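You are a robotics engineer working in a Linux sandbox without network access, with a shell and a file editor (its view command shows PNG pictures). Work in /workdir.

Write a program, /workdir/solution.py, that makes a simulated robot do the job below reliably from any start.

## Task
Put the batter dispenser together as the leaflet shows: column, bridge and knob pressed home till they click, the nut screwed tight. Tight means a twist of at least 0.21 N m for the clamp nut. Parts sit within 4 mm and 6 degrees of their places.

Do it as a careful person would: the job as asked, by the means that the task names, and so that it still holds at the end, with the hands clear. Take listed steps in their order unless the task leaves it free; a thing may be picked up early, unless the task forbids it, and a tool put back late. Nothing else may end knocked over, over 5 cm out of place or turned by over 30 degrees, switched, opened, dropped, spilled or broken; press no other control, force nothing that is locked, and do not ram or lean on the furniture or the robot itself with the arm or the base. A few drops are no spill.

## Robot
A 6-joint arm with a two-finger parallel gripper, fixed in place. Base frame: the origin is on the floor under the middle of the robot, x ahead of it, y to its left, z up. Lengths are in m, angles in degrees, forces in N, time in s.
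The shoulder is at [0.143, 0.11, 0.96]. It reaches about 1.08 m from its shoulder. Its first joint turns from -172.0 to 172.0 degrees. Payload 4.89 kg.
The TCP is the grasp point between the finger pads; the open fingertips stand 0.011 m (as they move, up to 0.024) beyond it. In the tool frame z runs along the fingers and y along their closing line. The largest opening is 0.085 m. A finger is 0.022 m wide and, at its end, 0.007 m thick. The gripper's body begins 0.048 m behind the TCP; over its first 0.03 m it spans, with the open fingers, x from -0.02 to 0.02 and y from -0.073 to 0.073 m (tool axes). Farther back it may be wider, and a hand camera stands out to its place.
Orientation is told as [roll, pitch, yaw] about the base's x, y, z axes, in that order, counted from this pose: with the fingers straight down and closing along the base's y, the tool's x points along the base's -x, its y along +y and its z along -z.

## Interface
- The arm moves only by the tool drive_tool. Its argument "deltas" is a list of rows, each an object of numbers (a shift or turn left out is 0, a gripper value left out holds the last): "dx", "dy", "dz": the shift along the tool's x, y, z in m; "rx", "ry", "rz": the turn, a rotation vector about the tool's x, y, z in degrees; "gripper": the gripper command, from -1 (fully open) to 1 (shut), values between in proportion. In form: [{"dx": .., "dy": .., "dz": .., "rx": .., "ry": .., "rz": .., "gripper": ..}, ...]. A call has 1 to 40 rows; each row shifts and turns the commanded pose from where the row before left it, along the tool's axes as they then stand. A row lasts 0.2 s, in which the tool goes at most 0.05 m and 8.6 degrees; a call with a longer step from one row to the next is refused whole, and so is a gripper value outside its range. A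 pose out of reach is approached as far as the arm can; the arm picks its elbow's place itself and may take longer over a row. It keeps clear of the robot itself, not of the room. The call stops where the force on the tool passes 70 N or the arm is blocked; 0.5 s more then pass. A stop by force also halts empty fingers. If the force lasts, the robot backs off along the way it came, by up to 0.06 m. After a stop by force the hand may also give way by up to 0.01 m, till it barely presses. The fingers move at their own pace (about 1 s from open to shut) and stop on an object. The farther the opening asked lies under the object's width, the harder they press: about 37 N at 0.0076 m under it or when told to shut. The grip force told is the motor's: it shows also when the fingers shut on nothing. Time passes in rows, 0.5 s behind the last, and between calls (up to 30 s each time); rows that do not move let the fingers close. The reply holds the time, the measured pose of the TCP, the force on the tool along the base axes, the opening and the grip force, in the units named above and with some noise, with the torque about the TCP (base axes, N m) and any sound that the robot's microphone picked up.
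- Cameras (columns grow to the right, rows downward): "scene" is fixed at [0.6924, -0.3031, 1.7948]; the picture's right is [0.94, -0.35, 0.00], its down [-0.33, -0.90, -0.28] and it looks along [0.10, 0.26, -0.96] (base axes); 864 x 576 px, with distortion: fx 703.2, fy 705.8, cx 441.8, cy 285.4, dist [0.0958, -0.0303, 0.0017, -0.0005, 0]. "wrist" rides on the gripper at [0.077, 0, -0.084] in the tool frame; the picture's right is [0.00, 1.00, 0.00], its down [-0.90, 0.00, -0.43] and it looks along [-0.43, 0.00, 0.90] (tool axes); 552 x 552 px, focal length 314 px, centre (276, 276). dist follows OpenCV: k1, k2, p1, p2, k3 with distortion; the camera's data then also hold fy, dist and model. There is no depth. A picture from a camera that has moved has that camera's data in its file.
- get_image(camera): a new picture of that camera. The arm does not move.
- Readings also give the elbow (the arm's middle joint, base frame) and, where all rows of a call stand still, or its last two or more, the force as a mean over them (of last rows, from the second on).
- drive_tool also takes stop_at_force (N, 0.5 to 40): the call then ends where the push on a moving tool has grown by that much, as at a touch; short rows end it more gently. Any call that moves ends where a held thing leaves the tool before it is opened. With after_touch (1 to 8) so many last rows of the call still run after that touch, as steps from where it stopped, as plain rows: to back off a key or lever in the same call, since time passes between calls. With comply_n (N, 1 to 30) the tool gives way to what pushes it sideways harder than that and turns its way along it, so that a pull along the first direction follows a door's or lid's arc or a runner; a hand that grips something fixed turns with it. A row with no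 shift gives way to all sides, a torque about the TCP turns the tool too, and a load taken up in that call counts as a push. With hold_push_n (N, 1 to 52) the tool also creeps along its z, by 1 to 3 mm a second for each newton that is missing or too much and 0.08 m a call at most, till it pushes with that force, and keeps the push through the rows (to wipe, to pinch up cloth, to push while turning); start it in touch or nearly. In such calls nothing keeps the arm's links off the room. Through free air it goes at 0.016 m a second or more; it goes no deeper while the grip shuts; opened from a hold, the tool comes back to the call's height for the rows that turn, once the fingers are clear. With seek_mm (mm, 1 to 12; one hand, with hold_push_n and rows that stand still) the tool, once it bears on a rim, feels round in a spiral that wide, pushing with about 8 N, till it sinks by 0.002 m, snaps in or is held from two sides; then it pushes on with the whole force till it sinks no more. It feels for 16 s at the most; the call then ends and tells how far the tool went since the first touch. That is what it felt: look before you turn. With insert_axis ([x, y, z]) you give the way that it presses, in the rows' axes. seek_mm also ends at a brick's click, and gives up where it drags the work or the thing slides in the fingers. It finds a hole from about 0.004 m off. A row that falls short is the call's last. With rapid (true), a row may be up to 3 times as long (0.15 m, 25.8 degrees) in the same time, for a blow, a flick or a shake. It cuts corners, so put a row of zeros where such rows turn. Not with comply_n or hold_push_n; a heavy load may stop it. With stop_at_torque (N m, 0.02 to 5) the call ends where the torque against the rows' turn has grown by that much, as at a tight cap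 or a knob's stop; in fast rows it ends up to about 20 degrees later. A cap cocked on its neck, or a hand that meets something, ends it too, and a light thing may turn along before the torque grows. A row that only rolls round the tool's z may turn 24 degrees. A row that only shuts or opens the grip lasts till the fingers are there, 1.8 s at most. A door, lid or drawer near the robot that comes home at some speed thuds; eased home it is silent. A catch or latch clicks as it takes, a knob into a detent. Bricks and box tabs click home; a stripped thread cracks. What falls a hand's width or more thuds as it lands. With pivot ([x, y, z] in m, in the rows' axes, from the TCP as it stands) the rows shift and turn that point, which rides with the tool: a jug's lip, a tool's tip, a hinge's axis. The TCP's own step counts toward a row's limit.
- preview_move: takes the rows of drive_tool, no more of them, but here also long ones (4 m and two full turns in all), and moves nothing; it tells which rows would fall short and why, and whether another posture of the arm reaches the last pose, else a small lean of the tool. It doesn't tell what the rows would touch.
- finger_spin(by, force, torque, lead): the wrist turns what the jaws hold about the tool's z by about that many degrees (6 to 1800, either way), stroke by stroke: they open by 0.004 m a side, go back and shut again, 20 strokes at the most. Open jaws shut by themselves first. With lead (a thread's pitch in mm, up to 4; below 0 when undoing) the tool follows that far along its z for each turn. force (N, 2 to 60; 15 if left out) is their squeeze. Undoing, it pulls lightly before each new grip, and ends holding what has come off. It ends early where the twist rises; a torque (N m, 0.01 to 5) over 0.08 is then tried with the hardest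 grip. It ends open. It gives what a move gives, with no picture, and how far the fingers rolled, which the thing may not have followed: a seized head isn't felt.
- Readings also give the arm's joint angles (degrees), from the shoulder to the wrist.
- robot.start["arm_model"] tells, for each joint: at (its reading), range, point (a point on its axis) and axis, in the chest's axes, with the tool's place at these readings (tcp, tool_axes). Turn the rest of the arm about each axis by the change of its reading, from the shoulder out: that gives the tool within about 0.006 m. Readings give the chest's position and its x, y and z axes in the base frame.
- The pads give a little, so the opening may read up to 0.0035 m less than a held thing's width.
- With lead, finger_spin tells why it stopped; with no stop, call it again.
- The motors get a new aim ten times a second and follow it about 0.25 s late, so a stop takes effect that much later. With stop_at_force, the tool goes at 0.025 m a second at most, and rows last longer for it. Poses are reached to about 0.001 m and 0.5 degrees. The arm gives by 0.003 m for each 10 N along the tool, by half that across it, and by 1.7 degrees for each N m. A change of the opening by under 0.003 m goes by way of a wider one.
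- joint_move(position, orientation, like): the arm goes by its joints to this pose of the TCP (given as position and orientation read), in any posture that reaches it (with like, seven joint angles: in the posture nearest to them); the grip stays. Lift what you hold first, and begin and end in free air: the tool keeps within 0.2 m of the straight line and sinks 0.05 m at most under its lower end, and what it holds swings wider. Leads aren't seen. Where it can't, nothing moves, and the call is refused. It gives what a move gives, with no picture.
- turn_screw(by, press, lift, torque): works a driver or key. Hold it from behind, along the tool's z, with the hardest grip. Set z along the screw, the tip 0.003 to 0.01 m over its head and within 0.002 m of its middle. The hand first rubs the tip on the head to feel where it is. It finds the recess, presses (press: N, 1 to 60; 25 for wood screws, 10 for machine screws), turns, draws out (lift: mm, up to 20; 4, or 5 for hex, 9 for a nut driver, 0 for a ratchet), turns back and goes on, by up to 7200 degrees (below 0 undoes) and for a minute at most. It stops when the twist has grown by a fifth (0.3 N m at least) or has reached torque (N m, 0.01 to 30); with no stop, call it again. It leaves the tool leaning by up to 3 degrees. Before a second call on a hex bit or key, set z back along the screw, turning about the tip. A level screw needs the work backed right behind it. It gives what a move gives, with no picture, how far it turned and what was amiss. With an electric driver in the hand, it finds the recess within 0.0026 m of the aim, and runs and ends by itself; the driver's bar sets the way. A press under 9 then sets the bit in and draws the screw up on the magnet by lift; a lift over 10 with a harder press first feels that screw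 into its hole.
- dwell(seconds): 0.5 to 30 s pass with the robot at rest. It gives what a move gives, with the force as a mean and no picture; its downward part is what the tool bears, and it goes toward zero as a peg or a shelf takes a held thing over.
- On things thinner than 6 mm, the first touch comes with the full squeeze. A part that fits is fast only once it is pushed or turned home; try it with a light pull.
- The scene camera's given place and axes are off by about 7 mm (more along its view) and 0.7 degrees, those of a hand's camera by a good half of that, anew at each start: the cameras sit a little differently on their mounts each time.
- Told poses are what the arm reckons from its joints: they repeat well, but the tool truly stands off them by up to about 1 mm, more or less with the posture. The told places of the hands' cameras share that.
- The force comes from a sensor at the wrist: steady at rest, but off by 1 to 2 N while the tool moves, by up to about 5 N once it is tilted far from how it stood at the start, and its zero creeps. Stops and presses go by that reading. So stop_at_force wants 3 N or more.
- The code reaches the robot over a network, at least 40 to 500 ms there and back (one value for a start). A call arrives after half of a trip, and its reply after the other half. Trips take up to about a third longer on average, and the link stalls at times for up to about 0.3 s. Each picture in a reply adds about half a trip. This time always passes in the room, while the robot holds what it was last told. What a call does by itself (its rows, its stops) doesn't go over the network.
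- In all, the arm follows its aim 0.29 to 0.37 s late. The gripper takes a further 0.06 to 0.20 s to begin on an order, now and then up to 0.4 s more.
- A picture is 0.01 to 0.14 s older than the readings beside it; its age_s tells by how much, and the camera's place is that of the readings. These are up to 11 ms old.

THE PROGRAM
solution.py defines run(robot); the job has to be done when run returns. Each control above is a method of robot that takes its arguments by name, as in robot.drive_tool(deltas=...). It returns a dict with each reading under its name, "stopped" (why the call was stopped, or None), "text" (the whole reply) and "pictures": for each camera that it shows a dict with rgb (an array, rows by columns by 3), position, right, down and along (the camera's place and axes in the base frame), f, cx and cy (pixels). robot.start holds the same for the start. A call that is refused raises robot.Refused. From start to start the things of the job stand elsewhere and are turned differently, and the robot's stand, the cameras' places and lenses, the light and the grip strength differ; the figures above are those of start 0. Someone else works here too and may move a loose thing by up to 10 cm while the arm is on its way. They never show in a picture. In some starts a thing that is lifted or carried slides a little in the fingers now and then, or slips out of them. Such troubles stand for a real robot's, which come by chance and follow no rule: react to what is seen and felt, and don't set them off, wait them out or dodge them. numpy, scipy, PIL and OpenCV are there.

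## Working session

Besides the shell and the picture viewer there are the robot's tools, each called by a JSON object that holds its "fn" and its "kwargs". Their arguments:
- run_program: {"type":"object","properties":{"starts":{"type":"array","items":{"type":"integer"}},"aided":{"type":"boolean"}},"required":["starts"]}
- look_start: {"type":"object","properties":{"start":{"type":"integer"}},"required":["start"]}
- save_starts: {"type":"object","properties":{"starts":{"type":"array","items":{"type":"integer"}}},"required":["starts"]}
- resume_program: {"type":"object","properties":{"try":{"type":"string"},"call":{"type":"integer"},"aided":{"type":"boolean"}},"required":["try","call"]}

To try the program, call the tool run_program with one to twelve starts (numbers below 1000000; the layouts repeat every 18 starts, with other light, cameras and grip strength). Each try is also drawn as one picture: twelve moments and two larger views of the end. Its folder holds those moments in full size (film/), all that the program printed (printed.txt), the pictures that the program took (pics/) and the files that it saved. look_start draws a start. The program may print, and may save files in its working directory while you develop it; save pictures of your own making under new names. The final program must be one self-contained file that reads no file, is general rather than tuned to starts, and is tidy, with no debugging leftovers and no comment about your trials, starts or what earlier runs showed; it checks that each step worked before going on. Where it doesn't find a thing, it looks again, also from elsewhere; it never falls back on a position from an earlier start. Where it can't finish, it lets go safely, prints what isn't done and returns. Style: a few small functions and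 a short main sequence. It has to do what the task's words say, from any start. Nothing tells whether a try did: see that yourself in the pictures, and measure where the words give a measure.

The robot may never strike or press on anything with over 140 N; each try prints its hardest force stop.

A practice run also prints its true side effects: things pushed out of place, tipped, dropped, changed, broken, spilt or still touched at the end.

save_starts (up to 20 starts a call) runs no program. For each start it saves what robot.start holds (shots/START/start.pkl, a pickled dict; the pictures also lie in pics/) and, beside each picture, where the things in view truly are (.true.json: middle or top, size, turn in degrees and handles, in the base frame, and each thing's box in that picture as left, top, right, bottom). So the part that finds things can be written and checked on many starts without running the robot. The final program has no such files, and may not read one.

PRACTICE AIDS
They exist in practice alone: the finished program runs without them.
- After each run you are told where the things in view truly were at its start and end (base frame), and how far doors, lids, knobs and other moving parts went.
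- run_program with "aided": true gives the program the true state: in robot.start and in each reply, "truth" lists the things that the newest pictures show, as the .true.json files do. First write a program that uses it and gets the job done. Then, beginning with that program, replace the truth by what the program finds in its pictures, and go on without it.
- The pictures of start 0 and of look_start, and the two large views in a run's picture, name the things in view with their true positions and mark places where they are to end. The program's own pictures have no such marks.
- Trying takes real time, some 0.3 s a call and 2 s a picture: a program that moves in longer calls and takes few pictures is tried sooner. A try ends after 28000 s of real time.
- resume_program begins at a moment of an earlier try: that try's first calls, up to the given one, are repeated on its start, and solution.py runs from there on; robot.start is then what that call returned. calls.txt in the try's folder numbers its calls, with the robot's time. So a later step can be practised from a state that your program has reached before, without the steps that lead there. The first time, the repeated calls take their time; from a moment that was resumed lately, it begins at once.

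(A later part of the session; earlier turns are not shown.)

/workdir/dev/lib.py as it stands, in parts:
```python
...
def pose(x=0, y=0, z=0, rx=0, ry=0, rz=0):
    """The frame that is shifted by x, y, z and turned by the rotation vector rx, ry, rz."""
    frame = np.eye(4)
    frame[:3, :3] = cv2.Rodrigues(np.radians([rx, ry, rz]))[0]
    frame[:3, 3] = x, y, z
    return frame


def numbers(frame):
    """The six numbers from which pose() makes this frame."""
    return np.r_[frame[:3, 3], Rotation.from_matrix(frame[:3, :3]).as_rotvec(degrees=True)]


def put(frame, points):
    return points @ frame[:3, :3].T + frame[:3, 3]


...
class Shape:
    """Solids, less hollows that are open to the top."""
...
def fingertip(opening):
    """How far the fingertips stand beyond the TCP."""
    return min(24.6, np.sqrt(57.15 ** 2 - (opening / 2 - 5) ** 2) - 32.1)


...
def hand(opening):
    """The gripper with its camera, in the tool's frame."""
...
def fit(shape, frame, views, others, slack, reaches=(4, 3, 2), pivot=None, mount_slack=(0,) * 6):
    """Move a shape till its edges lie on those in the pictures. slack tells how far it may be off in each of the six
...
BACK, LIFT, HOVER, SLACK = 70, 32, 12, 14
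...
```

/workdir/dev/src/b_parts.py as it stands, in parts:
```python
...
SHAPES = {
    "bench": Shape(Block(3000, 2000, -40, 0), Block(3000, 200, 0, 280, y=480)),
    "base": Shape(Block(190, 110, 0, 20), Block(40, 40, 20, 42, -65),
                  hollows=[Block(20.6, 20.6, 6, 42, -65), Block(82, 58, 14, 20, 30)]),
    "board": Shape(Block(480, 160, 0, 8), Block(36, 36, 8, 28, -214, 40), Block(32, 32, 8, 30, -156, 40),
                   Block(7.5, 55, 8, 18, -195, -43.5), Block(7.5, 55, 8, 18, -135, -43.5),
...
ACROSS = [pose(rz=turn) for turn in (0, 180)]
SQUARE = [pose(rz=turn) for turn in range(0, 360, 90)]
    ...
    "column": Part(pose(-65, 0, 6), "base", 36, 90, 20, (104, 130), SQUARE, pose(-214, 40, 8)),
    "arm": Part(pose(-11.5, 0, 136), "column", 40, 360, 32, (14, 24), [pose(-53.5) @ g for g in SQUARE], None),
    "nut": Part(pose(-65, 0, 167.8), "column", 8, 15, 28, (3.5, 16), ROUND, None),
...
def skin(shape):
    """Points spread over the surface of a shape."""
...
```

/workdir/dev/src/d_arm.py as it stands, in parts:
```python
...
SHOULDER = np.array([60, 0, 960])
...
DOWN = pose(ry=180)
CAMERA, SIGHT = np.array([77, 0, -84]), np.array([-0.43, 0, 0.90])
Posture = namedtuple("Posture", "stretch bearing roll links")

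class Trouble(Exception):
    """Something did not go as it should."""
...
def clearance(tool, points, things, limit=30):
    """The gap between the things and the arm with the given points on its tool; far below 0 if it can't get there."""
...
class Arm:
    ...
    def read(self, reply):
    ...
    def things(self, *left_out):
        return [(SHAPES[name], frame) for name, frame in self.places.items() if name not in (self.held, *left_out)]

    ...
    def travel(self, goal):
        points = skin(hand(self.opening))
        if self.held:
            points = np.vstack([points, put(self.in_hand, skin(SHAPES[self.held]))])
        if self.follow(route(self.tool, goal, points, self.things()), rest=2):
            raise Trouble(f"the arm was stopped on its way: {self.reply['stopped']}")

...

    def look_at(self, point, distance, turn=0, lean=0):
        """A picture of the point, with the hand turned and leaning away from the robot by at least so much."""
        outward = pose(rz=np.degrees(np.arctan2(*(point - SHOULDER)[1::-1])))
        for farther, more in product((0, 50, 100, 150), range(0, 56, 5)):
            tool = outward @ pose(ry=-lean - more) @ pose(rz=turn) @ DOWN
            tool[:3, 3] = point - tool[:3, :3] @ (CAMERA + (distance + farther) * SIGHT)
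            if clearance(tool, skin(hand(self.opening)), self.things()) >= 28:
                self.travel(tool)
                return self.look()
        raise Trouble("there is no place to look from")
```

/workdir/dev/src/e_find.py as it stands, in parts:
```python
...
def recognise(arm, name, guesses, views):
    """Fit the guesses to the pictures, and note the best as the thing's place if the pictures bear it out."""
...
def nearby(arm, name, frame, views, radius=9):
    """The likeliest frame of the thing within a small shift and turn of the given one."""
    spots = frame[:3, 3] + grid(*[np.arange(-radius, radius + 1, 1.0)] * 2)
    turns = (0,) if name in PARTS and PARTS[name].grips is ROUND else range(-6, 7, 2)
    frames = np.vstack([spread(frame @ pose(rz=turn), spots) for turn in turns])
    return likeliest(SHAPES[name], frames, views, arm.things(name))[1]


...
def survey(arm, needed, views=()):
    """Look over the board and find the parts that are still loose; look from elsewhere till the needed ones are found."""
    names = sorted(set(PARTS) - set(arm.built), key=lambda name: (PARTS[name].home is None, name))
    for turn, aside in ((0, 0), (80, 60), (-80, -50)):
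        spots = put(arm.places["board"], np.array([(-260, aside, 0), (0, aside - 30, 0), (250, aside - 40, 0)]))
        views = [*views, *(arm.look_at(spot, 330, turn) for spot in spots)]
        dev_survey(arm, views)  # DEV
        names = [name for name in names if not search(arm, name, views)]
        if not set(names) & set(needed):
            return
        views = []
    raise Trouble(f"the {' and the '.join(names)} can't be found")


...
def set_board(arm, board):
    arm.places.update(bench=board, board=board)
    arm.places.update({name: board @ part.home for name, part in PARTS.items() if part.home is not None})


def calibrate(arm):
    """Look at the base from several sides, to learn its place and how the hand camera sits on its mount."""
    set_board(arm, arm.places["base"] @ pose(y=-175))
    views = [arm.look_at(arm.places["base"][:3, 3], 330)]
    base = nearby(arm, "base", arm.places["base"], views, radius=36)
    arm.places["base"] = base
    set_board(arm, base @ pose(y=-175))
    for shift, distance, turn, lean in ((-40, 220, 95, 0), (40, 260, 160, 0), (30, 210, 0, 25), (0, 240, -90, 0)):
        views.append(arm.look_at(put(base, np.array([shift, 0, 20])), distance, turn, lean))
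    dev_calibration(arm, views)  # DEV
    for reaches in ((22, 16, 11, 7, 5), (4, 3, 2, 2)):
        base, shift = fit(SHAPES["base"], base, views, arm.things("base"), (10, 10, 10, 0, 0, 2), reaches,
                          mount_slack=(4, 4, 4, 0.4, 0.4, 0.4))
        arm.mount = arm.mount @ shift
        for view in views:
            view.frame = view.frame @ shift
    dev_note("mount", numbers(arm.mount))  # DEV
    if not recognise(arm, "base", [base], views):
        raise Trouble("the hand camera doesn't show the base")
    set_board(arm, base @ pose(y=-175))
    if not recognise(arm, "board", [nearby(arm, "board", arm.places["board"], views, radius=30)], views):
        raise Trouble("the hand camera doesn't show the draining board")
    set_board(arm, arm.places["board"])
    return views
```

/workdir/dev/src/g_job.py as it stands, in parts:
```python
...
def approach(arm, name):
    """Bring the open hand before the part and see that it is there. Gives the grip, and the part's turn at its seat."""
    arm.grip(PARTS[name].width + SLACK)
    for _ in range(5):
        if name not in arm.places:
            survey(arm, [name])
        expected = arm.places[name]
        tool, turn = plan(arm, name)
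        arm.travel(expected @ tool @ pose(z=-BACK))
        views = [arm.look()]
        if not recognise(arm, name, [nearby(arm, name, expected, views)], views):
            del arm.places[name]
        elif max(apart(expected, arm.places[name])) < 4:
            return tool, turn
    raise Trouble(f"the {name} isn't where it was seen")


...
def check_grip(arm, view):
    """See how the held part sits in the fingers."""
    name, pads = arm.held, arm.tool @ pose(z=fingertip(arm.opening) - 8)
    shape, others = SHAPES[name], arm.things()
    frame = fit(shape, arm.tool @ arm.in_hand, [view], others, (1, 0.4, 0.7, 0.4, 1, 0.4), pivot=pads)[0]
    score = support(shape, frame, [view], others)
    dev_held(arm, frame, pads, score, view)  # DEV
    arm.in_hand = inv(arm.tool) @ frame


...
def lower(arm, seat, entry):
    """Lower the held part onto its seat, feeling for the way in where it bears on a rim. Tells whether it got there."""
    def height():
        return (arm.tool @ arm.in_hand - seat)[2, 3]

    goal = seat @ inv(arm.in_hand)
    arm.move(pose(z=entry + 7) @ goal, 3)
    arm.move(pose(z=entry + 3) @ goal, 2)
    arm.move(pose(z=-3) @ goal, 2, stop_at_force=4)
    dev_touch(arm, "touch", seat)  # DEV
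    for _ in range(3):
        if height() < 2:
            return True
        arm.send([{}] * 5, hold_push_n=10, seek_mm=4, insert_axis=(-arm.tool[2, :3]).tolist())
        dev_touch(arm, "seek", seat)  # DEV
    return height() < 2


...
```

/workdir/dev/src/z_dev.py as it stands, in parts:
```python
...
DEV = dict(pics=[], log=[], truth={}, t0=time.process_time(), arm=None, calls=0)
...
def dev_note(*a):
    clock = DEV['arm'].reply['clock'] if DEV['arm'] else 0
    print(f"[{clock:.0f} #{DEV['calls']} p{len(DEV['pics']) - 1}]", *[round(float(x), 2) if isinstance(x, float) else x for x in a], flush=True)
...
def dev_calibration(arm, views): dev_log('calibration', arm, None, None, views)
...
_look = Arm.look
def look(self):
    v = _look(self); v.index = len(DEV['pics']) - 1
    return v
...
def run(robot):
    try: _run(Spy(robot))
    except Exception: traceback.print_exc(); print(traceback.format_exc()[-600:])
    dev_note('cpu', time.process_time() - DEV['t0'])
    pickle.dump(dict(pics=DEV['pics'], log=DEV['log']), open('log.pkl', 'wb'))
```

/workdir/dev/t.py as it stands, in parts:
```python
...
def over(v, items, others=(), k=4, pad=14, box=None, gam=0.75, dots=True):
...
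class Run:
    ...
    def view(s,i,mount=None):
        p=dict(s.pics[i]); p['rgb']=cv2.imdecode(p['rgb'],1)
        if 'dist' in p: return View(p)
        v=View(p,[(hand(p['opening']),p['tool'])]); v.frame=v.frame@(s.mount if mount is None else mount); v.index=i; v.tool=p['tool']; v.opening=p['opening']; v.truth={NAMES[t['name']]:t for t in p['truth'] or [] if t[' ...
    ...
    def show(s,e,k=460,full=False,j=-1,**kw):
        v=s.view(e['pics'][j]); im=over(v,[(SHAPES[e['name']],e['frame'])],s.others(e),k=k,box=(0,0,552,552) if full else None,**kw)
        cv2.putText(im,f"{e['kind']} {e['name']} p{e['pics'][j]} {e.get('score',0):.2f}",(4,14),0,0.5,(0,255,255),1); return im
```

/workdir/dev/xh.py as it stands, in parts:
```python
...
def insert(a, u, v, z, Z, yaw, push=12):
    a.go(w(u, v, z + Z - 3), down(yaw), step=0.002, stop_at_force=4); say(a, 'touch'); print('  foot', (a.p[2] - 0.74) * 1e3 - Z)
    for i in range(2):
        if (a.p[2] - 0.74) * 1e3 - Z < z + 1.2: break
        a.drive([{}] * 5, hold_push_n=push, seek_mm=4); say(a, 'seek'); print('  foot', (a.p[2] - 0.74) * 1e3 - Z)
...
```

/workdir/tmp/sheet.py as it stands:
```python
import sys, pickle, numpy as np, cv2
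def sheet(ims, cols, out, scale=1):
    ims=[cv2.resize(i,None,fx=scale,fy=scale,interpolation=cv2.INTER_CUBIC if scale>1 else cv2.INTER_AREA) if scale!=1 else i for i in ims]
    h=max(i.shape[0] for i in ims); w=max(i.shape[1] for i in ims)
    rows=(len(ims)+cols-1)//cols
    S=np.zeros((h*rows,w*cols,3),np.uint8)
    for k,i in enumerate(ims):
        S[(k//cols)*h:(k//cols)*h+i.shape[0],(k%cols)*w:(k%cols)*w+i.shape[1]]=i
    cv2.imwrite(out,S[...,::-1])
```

View /workdir/tmp/a.png

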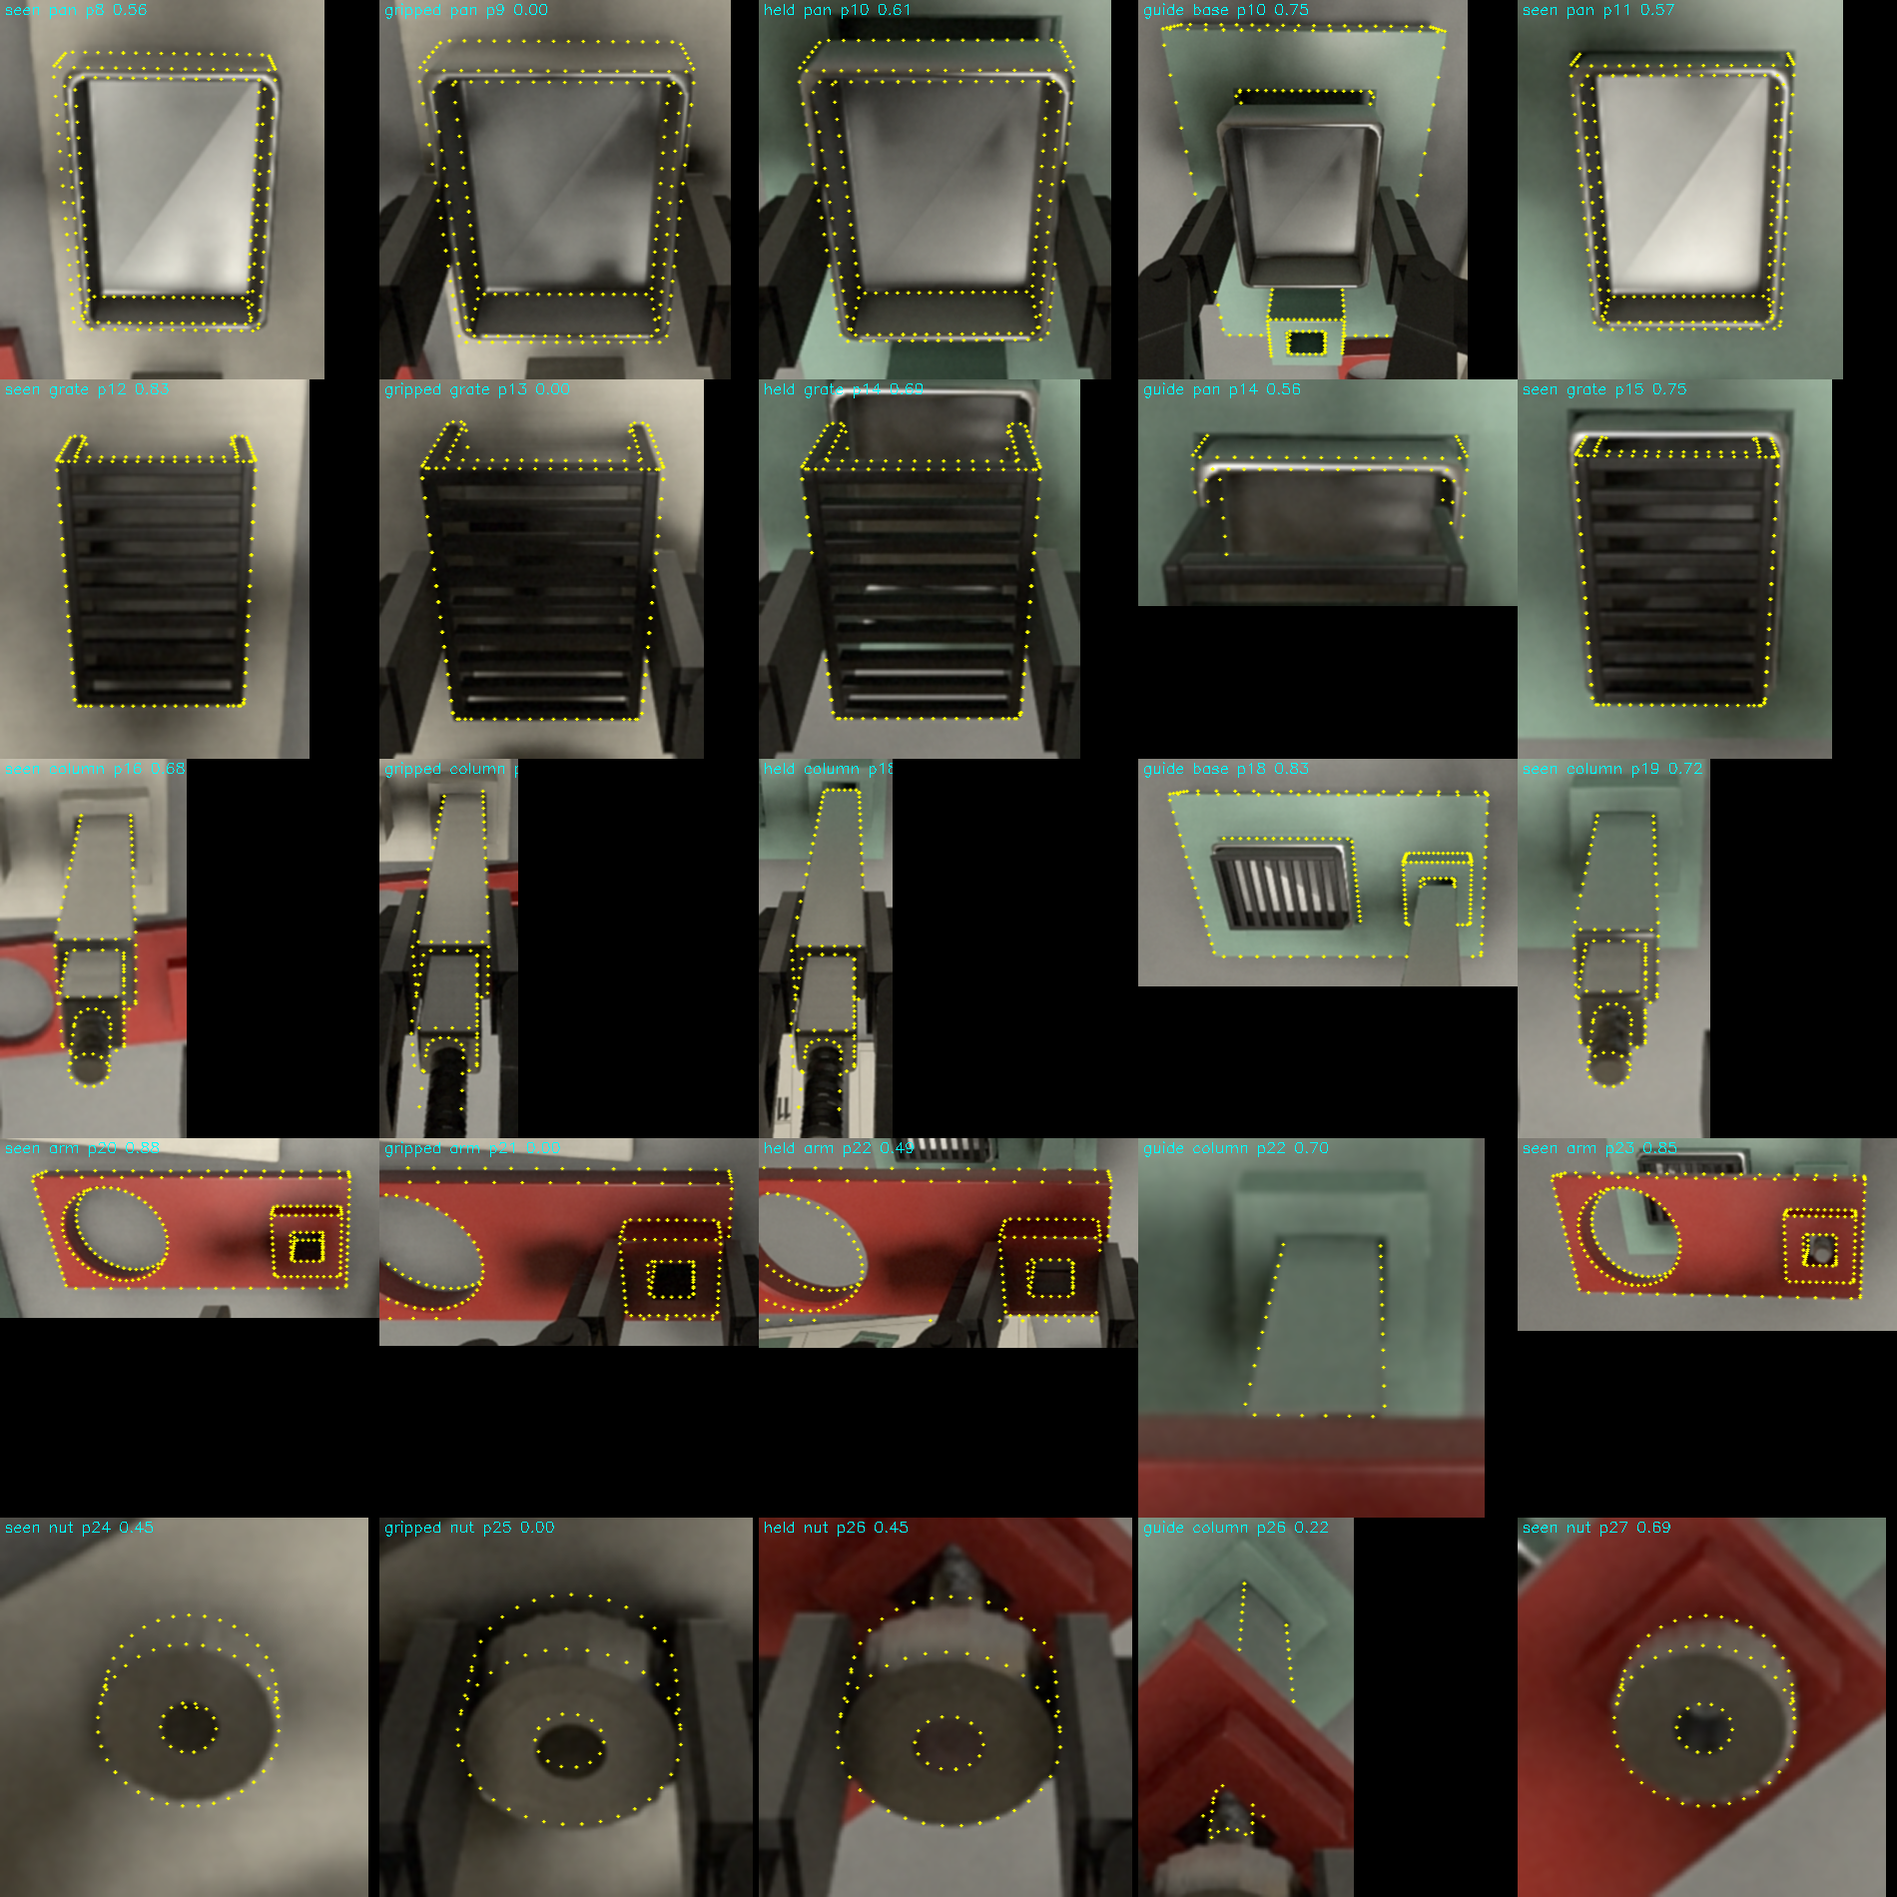

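```bash
cd /workdir; cat > tmp/v2.py <<'E'
import sys; sys.path.insert(0,'/workdir/dev')
from t import *
r=Run(16); ims=[]
for i in (0,2,8,16,24):
    v=r.view(i); w=v.opening; tip=fingertip(w)
    pads=Shape(*hand(w).solids[4:6],*hand(w).solids[7:9]); v.own=[]
    ims.append(over(v,[(pads,v.tool)],k=620,gam=0.5))
    print(i,w)
e=[e for e in r.log if e['kind']=='gripped'][0]
ims.append(r.show(e,620,dots=False))
sheet(ims,3,'tmp/a.png')
E
python tmp/v2.py
```

```text
0 85
2 85
8 70
16 34
24 42
```

View /workdir/tmp/a.png

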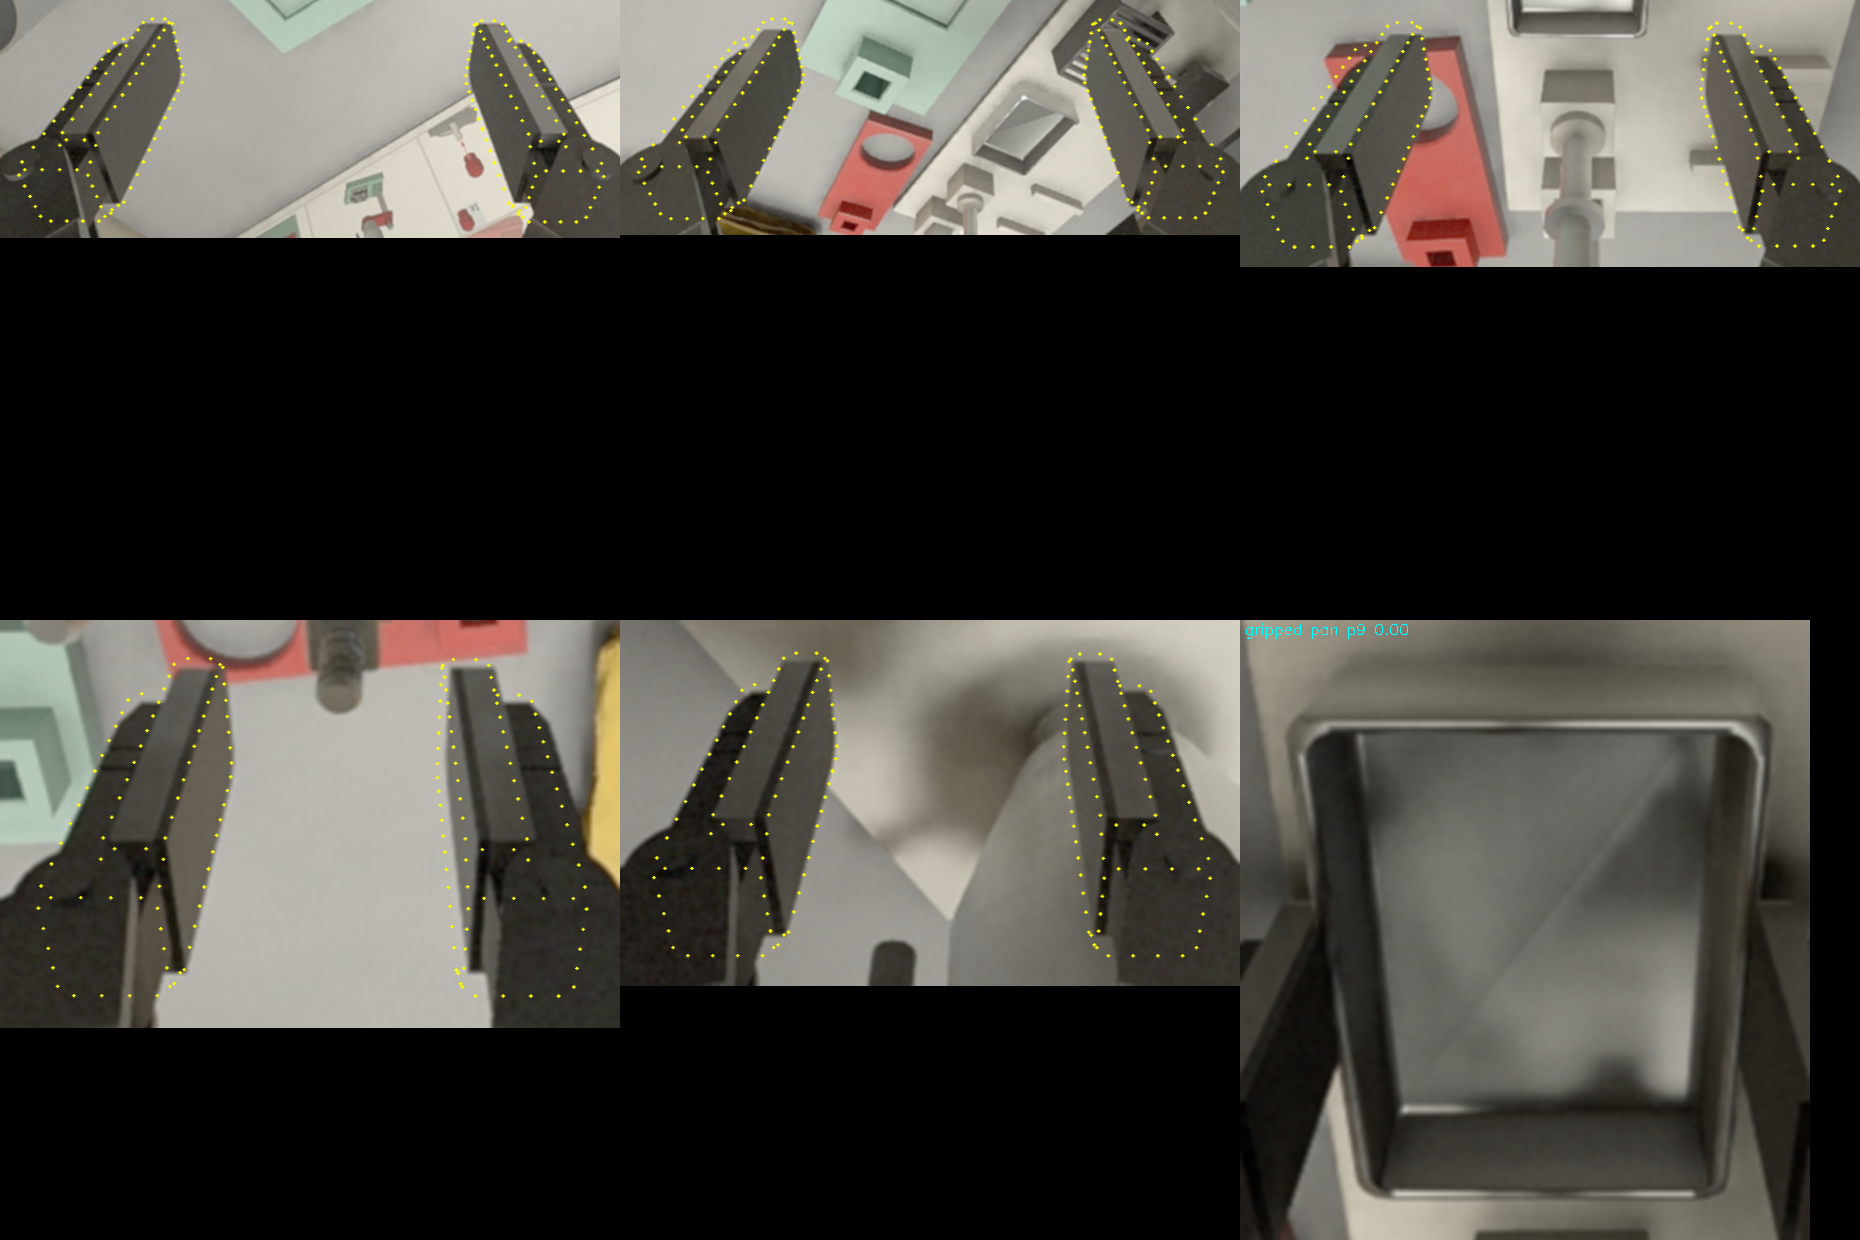

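```bash
cd /workdir; python - <<'E'
p='dev/src/d_arm.py'; s=open(p).read()
a=s.index("    def look_at(")
s=s[:a]+'''    def look_at(self, point, distance, turns=(0,), lean=0):
        """Point the fingers at the spot, leaning by at least so much, and take a picture at each turn of the last joint."""
        outward = pose(*point, rz=np.degrees(np.arctan2(*(point - SHOULDER)[1::-1])))
        for farther, more in product((0, 50, 100, 150), range(0, 56, 5)):
            tools = [outward @ pose(ry=-lean - more) @ pose(z=distance + farther, rz=turn) @ DOWN for turn in turns]
            if all(clearance(tool, skin(hand(self.opening)), self.things()) >= 28 for tool in tools):
                return [self.look(tool) for tool in tools]
        raise Trouble("there is no place to look from")


'''
s=s.replace('''    def look(self):
''','''    def look(self, tool=None):
        if tool is not None:
            self.travel(tool)
''')
s=s.replace("CAMERA, SIGHT = np.array([77, 0, -84]), np.array([-0.43, 0, 0.90])\n","")
open(p,'w').write(s)
p='dev/src/e_find.py'; s=open(p).read()
s=s.replace("views = [*views, *(arm.look_at(spot, 330, turn) for spot in spots)]","views = [*views, *(view for spot in spots for view in arm.look_at(spot, 230, [turn]))]")
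a=s.index("def calibrate(")
s=s[:a]+'''def calibrate(arm):
    """Look at the base from several sides, to learn its place and how the hand camera sits on its mount."""
    set_board(arm, arm.places["base"] @ pose(y=-175))
    views = arm.look_at(arm.places["base"][:3, 3], 250)
    base = arm.places["base"] = nearby(arm, "base", arm.places["base"], views, radius=36)
    set_board(arm, base @ pose(y=-175))
    middle = put(base, np.array([0, 0, 20]))
    views += arm.look_at(middle, 130, lean=35)
    rolled = arm.look_at(middle, 85, (-135, -45, 45, 135))
    views += rolled
    dev_calibration(arm, views)  # DEV
    # Views that differ only by the last joint share the arm's own error, so they have the last word on the mount.
    for some, tilt, reaches in ((views, 0, (30, 22, 16, 11, 7, 5)), (views, 0, (4, 3, 2)), (rolled, 0.3, (3, 2, 2))):
        base, shift = fit(SHAPES["base"], base, some, arm.things("base"), (10, 10, 10, tilt, tilt, 2), reaches,
                          mount_slack=(4, 4, 4, 0.4, 0.4, 0.4))
        arm.mount = arm.mount @ shift
        for view in views:
            view.frame = view.frame @ shift
        dev_note("mount", numbers(arm.mount) * (1, 1, 1, 10, 10, 10), numbers(base))  # DEV
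    base = pose(*numbers(base)[:3], rz=numbers(base)[5])
    if not recognise(arm, "base", [base], views):
        raise Trouble("the hand camera doesn't show the base")
    set_board(arm, base @ pose(y=-175))
    if not recognise(arm, "board", [nearby(arm, "board", arm.places["board"], views, radius=30)], views):
        raise Trouble("the hand camera doesn't show the draining board")
    set_board(arm, arm.places["board"])
    return views


'''
open(p,'w').write(s)
p='dev/src/b_parts.py'; s=open(p).read()
s=s.replace("[pose(-53.5) @ g for g in SQUARE]","[pose(-53.5) @ g for g in ACROSS]")
open(p,'w').write(s)
p='dev/src/g_job.py'; s=open(p).read()
s=s.replace("(1, 0.4, 0.7, 0.4, 1, 0.4)","(1, 0.6, 0.15, 0.4, 1, 0.4)")
s=s.replace('''        arm.travel(expected @ tool @ pose(z=-BACK))
        views = [arm.look()]
''','''        views = [arm.look(expected @ tool @ pose(z=-BACK))]
''')
s=s.replace('''    for _ in range(3):
        if height() < 2:
''','''    for _ in range(3):
        if height() < 2 or arm.opening < 2:
''')
open(p,'w').write(s)
p='dev/src/z_dev.py'; s=open(p).read()
s=s.replace("def look(self):\n    v = _look(self)","def look(self, tool=None):\n    v = _look(self, tool)").replace("traceback.print_exc(); ","")
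s=s.replace("    pickle.dump(","    print('\\n' * 40 + '.' * 3000)\n    pickle.dump(")
open(p,'w').write(s)
E
python dev/build.py lib; python tmp/p1.py | cut -d'|' -f1,4 | tr '\n' ';'; python dev/build.py
```

```text
915 lines
0 pan 0/12,12 | arm 0/12,12 ;1 pan 0/12,12 | arm 0/12,12 ;2 pan 0/12,12 | arm 0/12,12 ;3 pan 0/12,12 | arm 0/12,12 ;4 pan 7/7,12 | arm 0/12,12 ;5 pan 0/12,12 | arm 0/12,12 ;6 pan 0/12,12 | arm 0/12,12 ;7 pan 0/12,12 | arm 0/12,12 ;8 pan 0/12,12 | arm 0/12,12 ;9 pan 0/12,12 | arm 0/12,12 ;10 pan 21/12,12t180 | arm NONE ;11 pan 7/7,12 | arm 0/12,12 ;12 pan 0/12,12 | arm 0/12,12 ;13 pan 0/12,12 | arm 0/12,12 ;14 pan 0/12,12 | arm 0/12,12 ;15 pan 0/12,12 | arm 0/12,12 ;16 pan 0/12,12 | arm 0/12,12 ;17 pan 7/7,12 | arm 0/12,12 ;915 lines
```

{"fn": "run_program", "kwargs": {"starts": [5,7,10], "aided": true}}

```text
start 5: the program ran to its end; ended at 717 s after 310 calls; force stops 0; side effects: none; picture: runs/017_start5/film.png
truly, at the start (base frame, m): drip pan middle [0.612, 0.06, 0.757], turned -45.0 degrees; drip grate middle [0.689, -0.018, 0.761], turned -45.0 degrees; ring arm middle [0.573, 0.21, 0.752], turned -40.0 degrees; batter hopper middle [0.779, -0.116, 0.801], turned -45.0 degrees; plunger rod middle [0.551, 0.121, 0.822], turned -45.0 degrees; return spring middle [0.69, -0.251, 0.758], turned -55.0 degrees; stand column middle [0.51, 0.162, 0.833], turned -45.0 degrees; clamp nut middle [0.706, -0.164, 0.756], turned 135.0 degrees; guide bridge middle [0.609, -0.056, 0.759], turned -45.0 degrees; plunger knob middle [0.51, -0.065, 0.755], turned -138.0 degrees; draining board middle [0.633, -0.018, 0.755], turned -45.0 degrees
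truly, at the end (base frame, m): ring arm middle [0.747, 0.115, 0.888], turned -46.0 degrees; batter hopper middle [0.788, 0.072, 0.919], turned -46.0 degrees; plunger rod middle [0.776, 0.084, 0.942], turned -45.0 degrees; return spring middle [0.776, 0.084, 0.951], turned 49.0 degrees; stand column middle [0.709, 0.152, 0.831], turned -45.0 degrees; clamp nut middle [0.709, 0.152, 0.908], turned 97.0 degrees; guide bridge middle [0.685, 0.007, 0.757], turned -45.0 degrees; plunger knob middle [0.51, -0.065, 0.755], turned -138.0 degrees; dispenser base middle [0.755, 0.106, 0.761], turned -45.0 degrees; draining board middle [0.633, -0.018, 0.755], turned -45.0 degrees
......................................................................................................................................................................................................................................................................................................................................................................................................................................................................................................................................................................................................................................................................................................................................................................................................................................................................................................................................................................................................................................................................................................................................................................................................................................................................................................................................................................................................................................................................................................................................................................................................................................................................................................................................................................................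.............................................................................................................................................................................................................................................................................................................................................................................................................................................................................................................................................................................................................................................................................................................................................................................................................

start 7: the program ran to its end; ended at 867 s after 366 calls; force stops 0; side effects: none; picture: runs/017_start7/film.png
truly, at the start (base frame, m): drip pan middle [0.647, 0.025, 0.757], turned -45.0 degrees; drip grate middle [0.725, -0.053, 0.761], turned -45.0 degrees; ring arm middle [0.454, 0.089, 0.763], turned -22.0 degrees; batter hopper middle [0.814, -0.151, 0.801], turned -45.0 degrees; plunger rod middle [0.586, 0.086, 0.822], turned -45.0 degrees; return spring middle [0.837, -0.28, 0.758], turned 12.0 degrees; stand column middle [0.545, 0.127, 0.833], turned -45.0 degrees; clamp nut middle [0.709, -0.261, 0.748], turned -113.0 degrees; guide bridge middle [0.644, -0.091, 0.759], turned -45.0 degrees; plunger knob middle [0.749, -0.299, 0.755], turned 34.0 degrees; draining board middle [0.668, -0.053, 0.755], turned -45.0 degrees
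truly, at the end (base frame, m): drip pan middle [0.814, 0.049, 0.763], turned -44.0 degrees; drip grate middle [0.813, 0.049, 0.771], turned -45.0 degrees; ring arm middle [0.784, 0.079, 0.888], turned -45.0 degrees; batter hopper middle [0.827, 0.038, 0.919], turned -41.0 degrees; plunger rod middle [0.813, 0.05, 0.942], turned -47.0 degrees; return spring middle [0.813, 0.05, 0.951], turned -18.0 degrees; stand column middle [0.747, 0.116, 0.831], turned -45.0 degrees; clamp nut middle [0.747, 0.116, 0.908], turned -103.0 degrees; guide bridge middle [0.813, 0.05, 0.975], turned -46.0 degrees; plunger knob middle [0.813, 0.05, 1.015], turned 64.0 degrees
....................................................................................................................................................................................................................................................................................................................................................................................................................................................................................................................................................................................................................................................................................................................................................................................................................................................................................................................................................................................................................................................................................................................................................................................................................................................................................................................................................................................................................................................................................................................................................................................................................................................................................................................................................................................................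...............................................................................................................................................................................................................................................................................................................................................................................................................................................................................................................................................................................................................................................................................................................................................................................................

start 10: the program ran to its end; ended at 218 s after 71 calls; force stops 0; side effects: none; picture: runs/017_start10/film.png
truly, at the start (base frame, m): drip pan middle [0.859, 0.025, 0.757], turned -45.0 degrees; drip grate middle [0.937, -0.053, 0.761], turned -45.0 degrees; ring arm middle [0.837, 0.174, 0.752], turned 120.0 degrees; batter hopper middle [1.027, -0.151, 0.801], turned -45.0 degrees; plunger rod middle [0.798, 0.086, 0.822], turned -45.0 degrees; return spring middle [0.685, -0.025, 0.758], turned 13.0 degrees; stand column middle [0.757, 0.127, 0.833], turned -45.0 degrees; clamp nut middle [0.878, -0.205, 0.748], turned 144.0 degrees; guide bridge middle [0.856, -0.091, 0.759], turned -45.0 degrees; plunger knob middle [0.921, -0.261, 0.755], turned -85.0 degrees; drip needle middle [0.532, 0.5, 0.792], turned 135.0 degrees; drip needle middle [0.493, 0.54, 0.792], turned 135.0 degrees; coffee flask middle [0.631, 0.529, 0.776], turned -45.0 degrees; cork funnel middle [0.562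, 0.583, 0.748], turned 135.0 degrees
truly, at the end (base frame, m): drip pan middle [1.025, 0.049, 0.763], turned 135.0 degrees; drip grate middle [1.025, 0.048, 0.771], turned -45.0 degrees; ring arm middle [0.837, 0.174, 0.752], turned 120.0 degrees; batter hopper middle [1.027, -0.151, 0.801], turned -45.0 degrees; plunger rod middle [0.798, 0.086, 0.822], turned -45.0 degrees; stand column middle [0.958, 0.117, 0.831], turned -45.0 degrees; clamp nut middle [0.878, -0.205, 0.748], turned 144.0 degrees; guide bridge middle [0.856, -0.091, 0.759], turned -45.0 degrees; plunger knob middle [0.921, -0.261, 0.755], turned -85.0 degrees; dispenser base middle [1.004, 0.071, 0.761], turned -45.0 degrees; draining board middle [0.88, -0.053, 0.755], turned -45.0 degrees; folded yellow t-shirt middle [0.767, 0.386, 0.771], turned -44.0 degrees; folded yellow t-shirt middle [0.771, 0.395, 0.75], turned -46.0 degrees; leaflet middle [1.069, 0.532, 0.873], turned -45.0 degrees
...................................................................................................................................................................................................................................................................................................................................................................................................................................................................................................................................................................................................................................................................................................................................................................................................................................................................................................................................................................................................................................................................................................................................................................................................................................................................................................................................................................................................................................................................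................................................................................................................................................................................................................................................................................................................................................................................................................................................................................................................................................................................................................................................................................................................................................................................................................................................................................................................................................................................................................................................................................................................................
```

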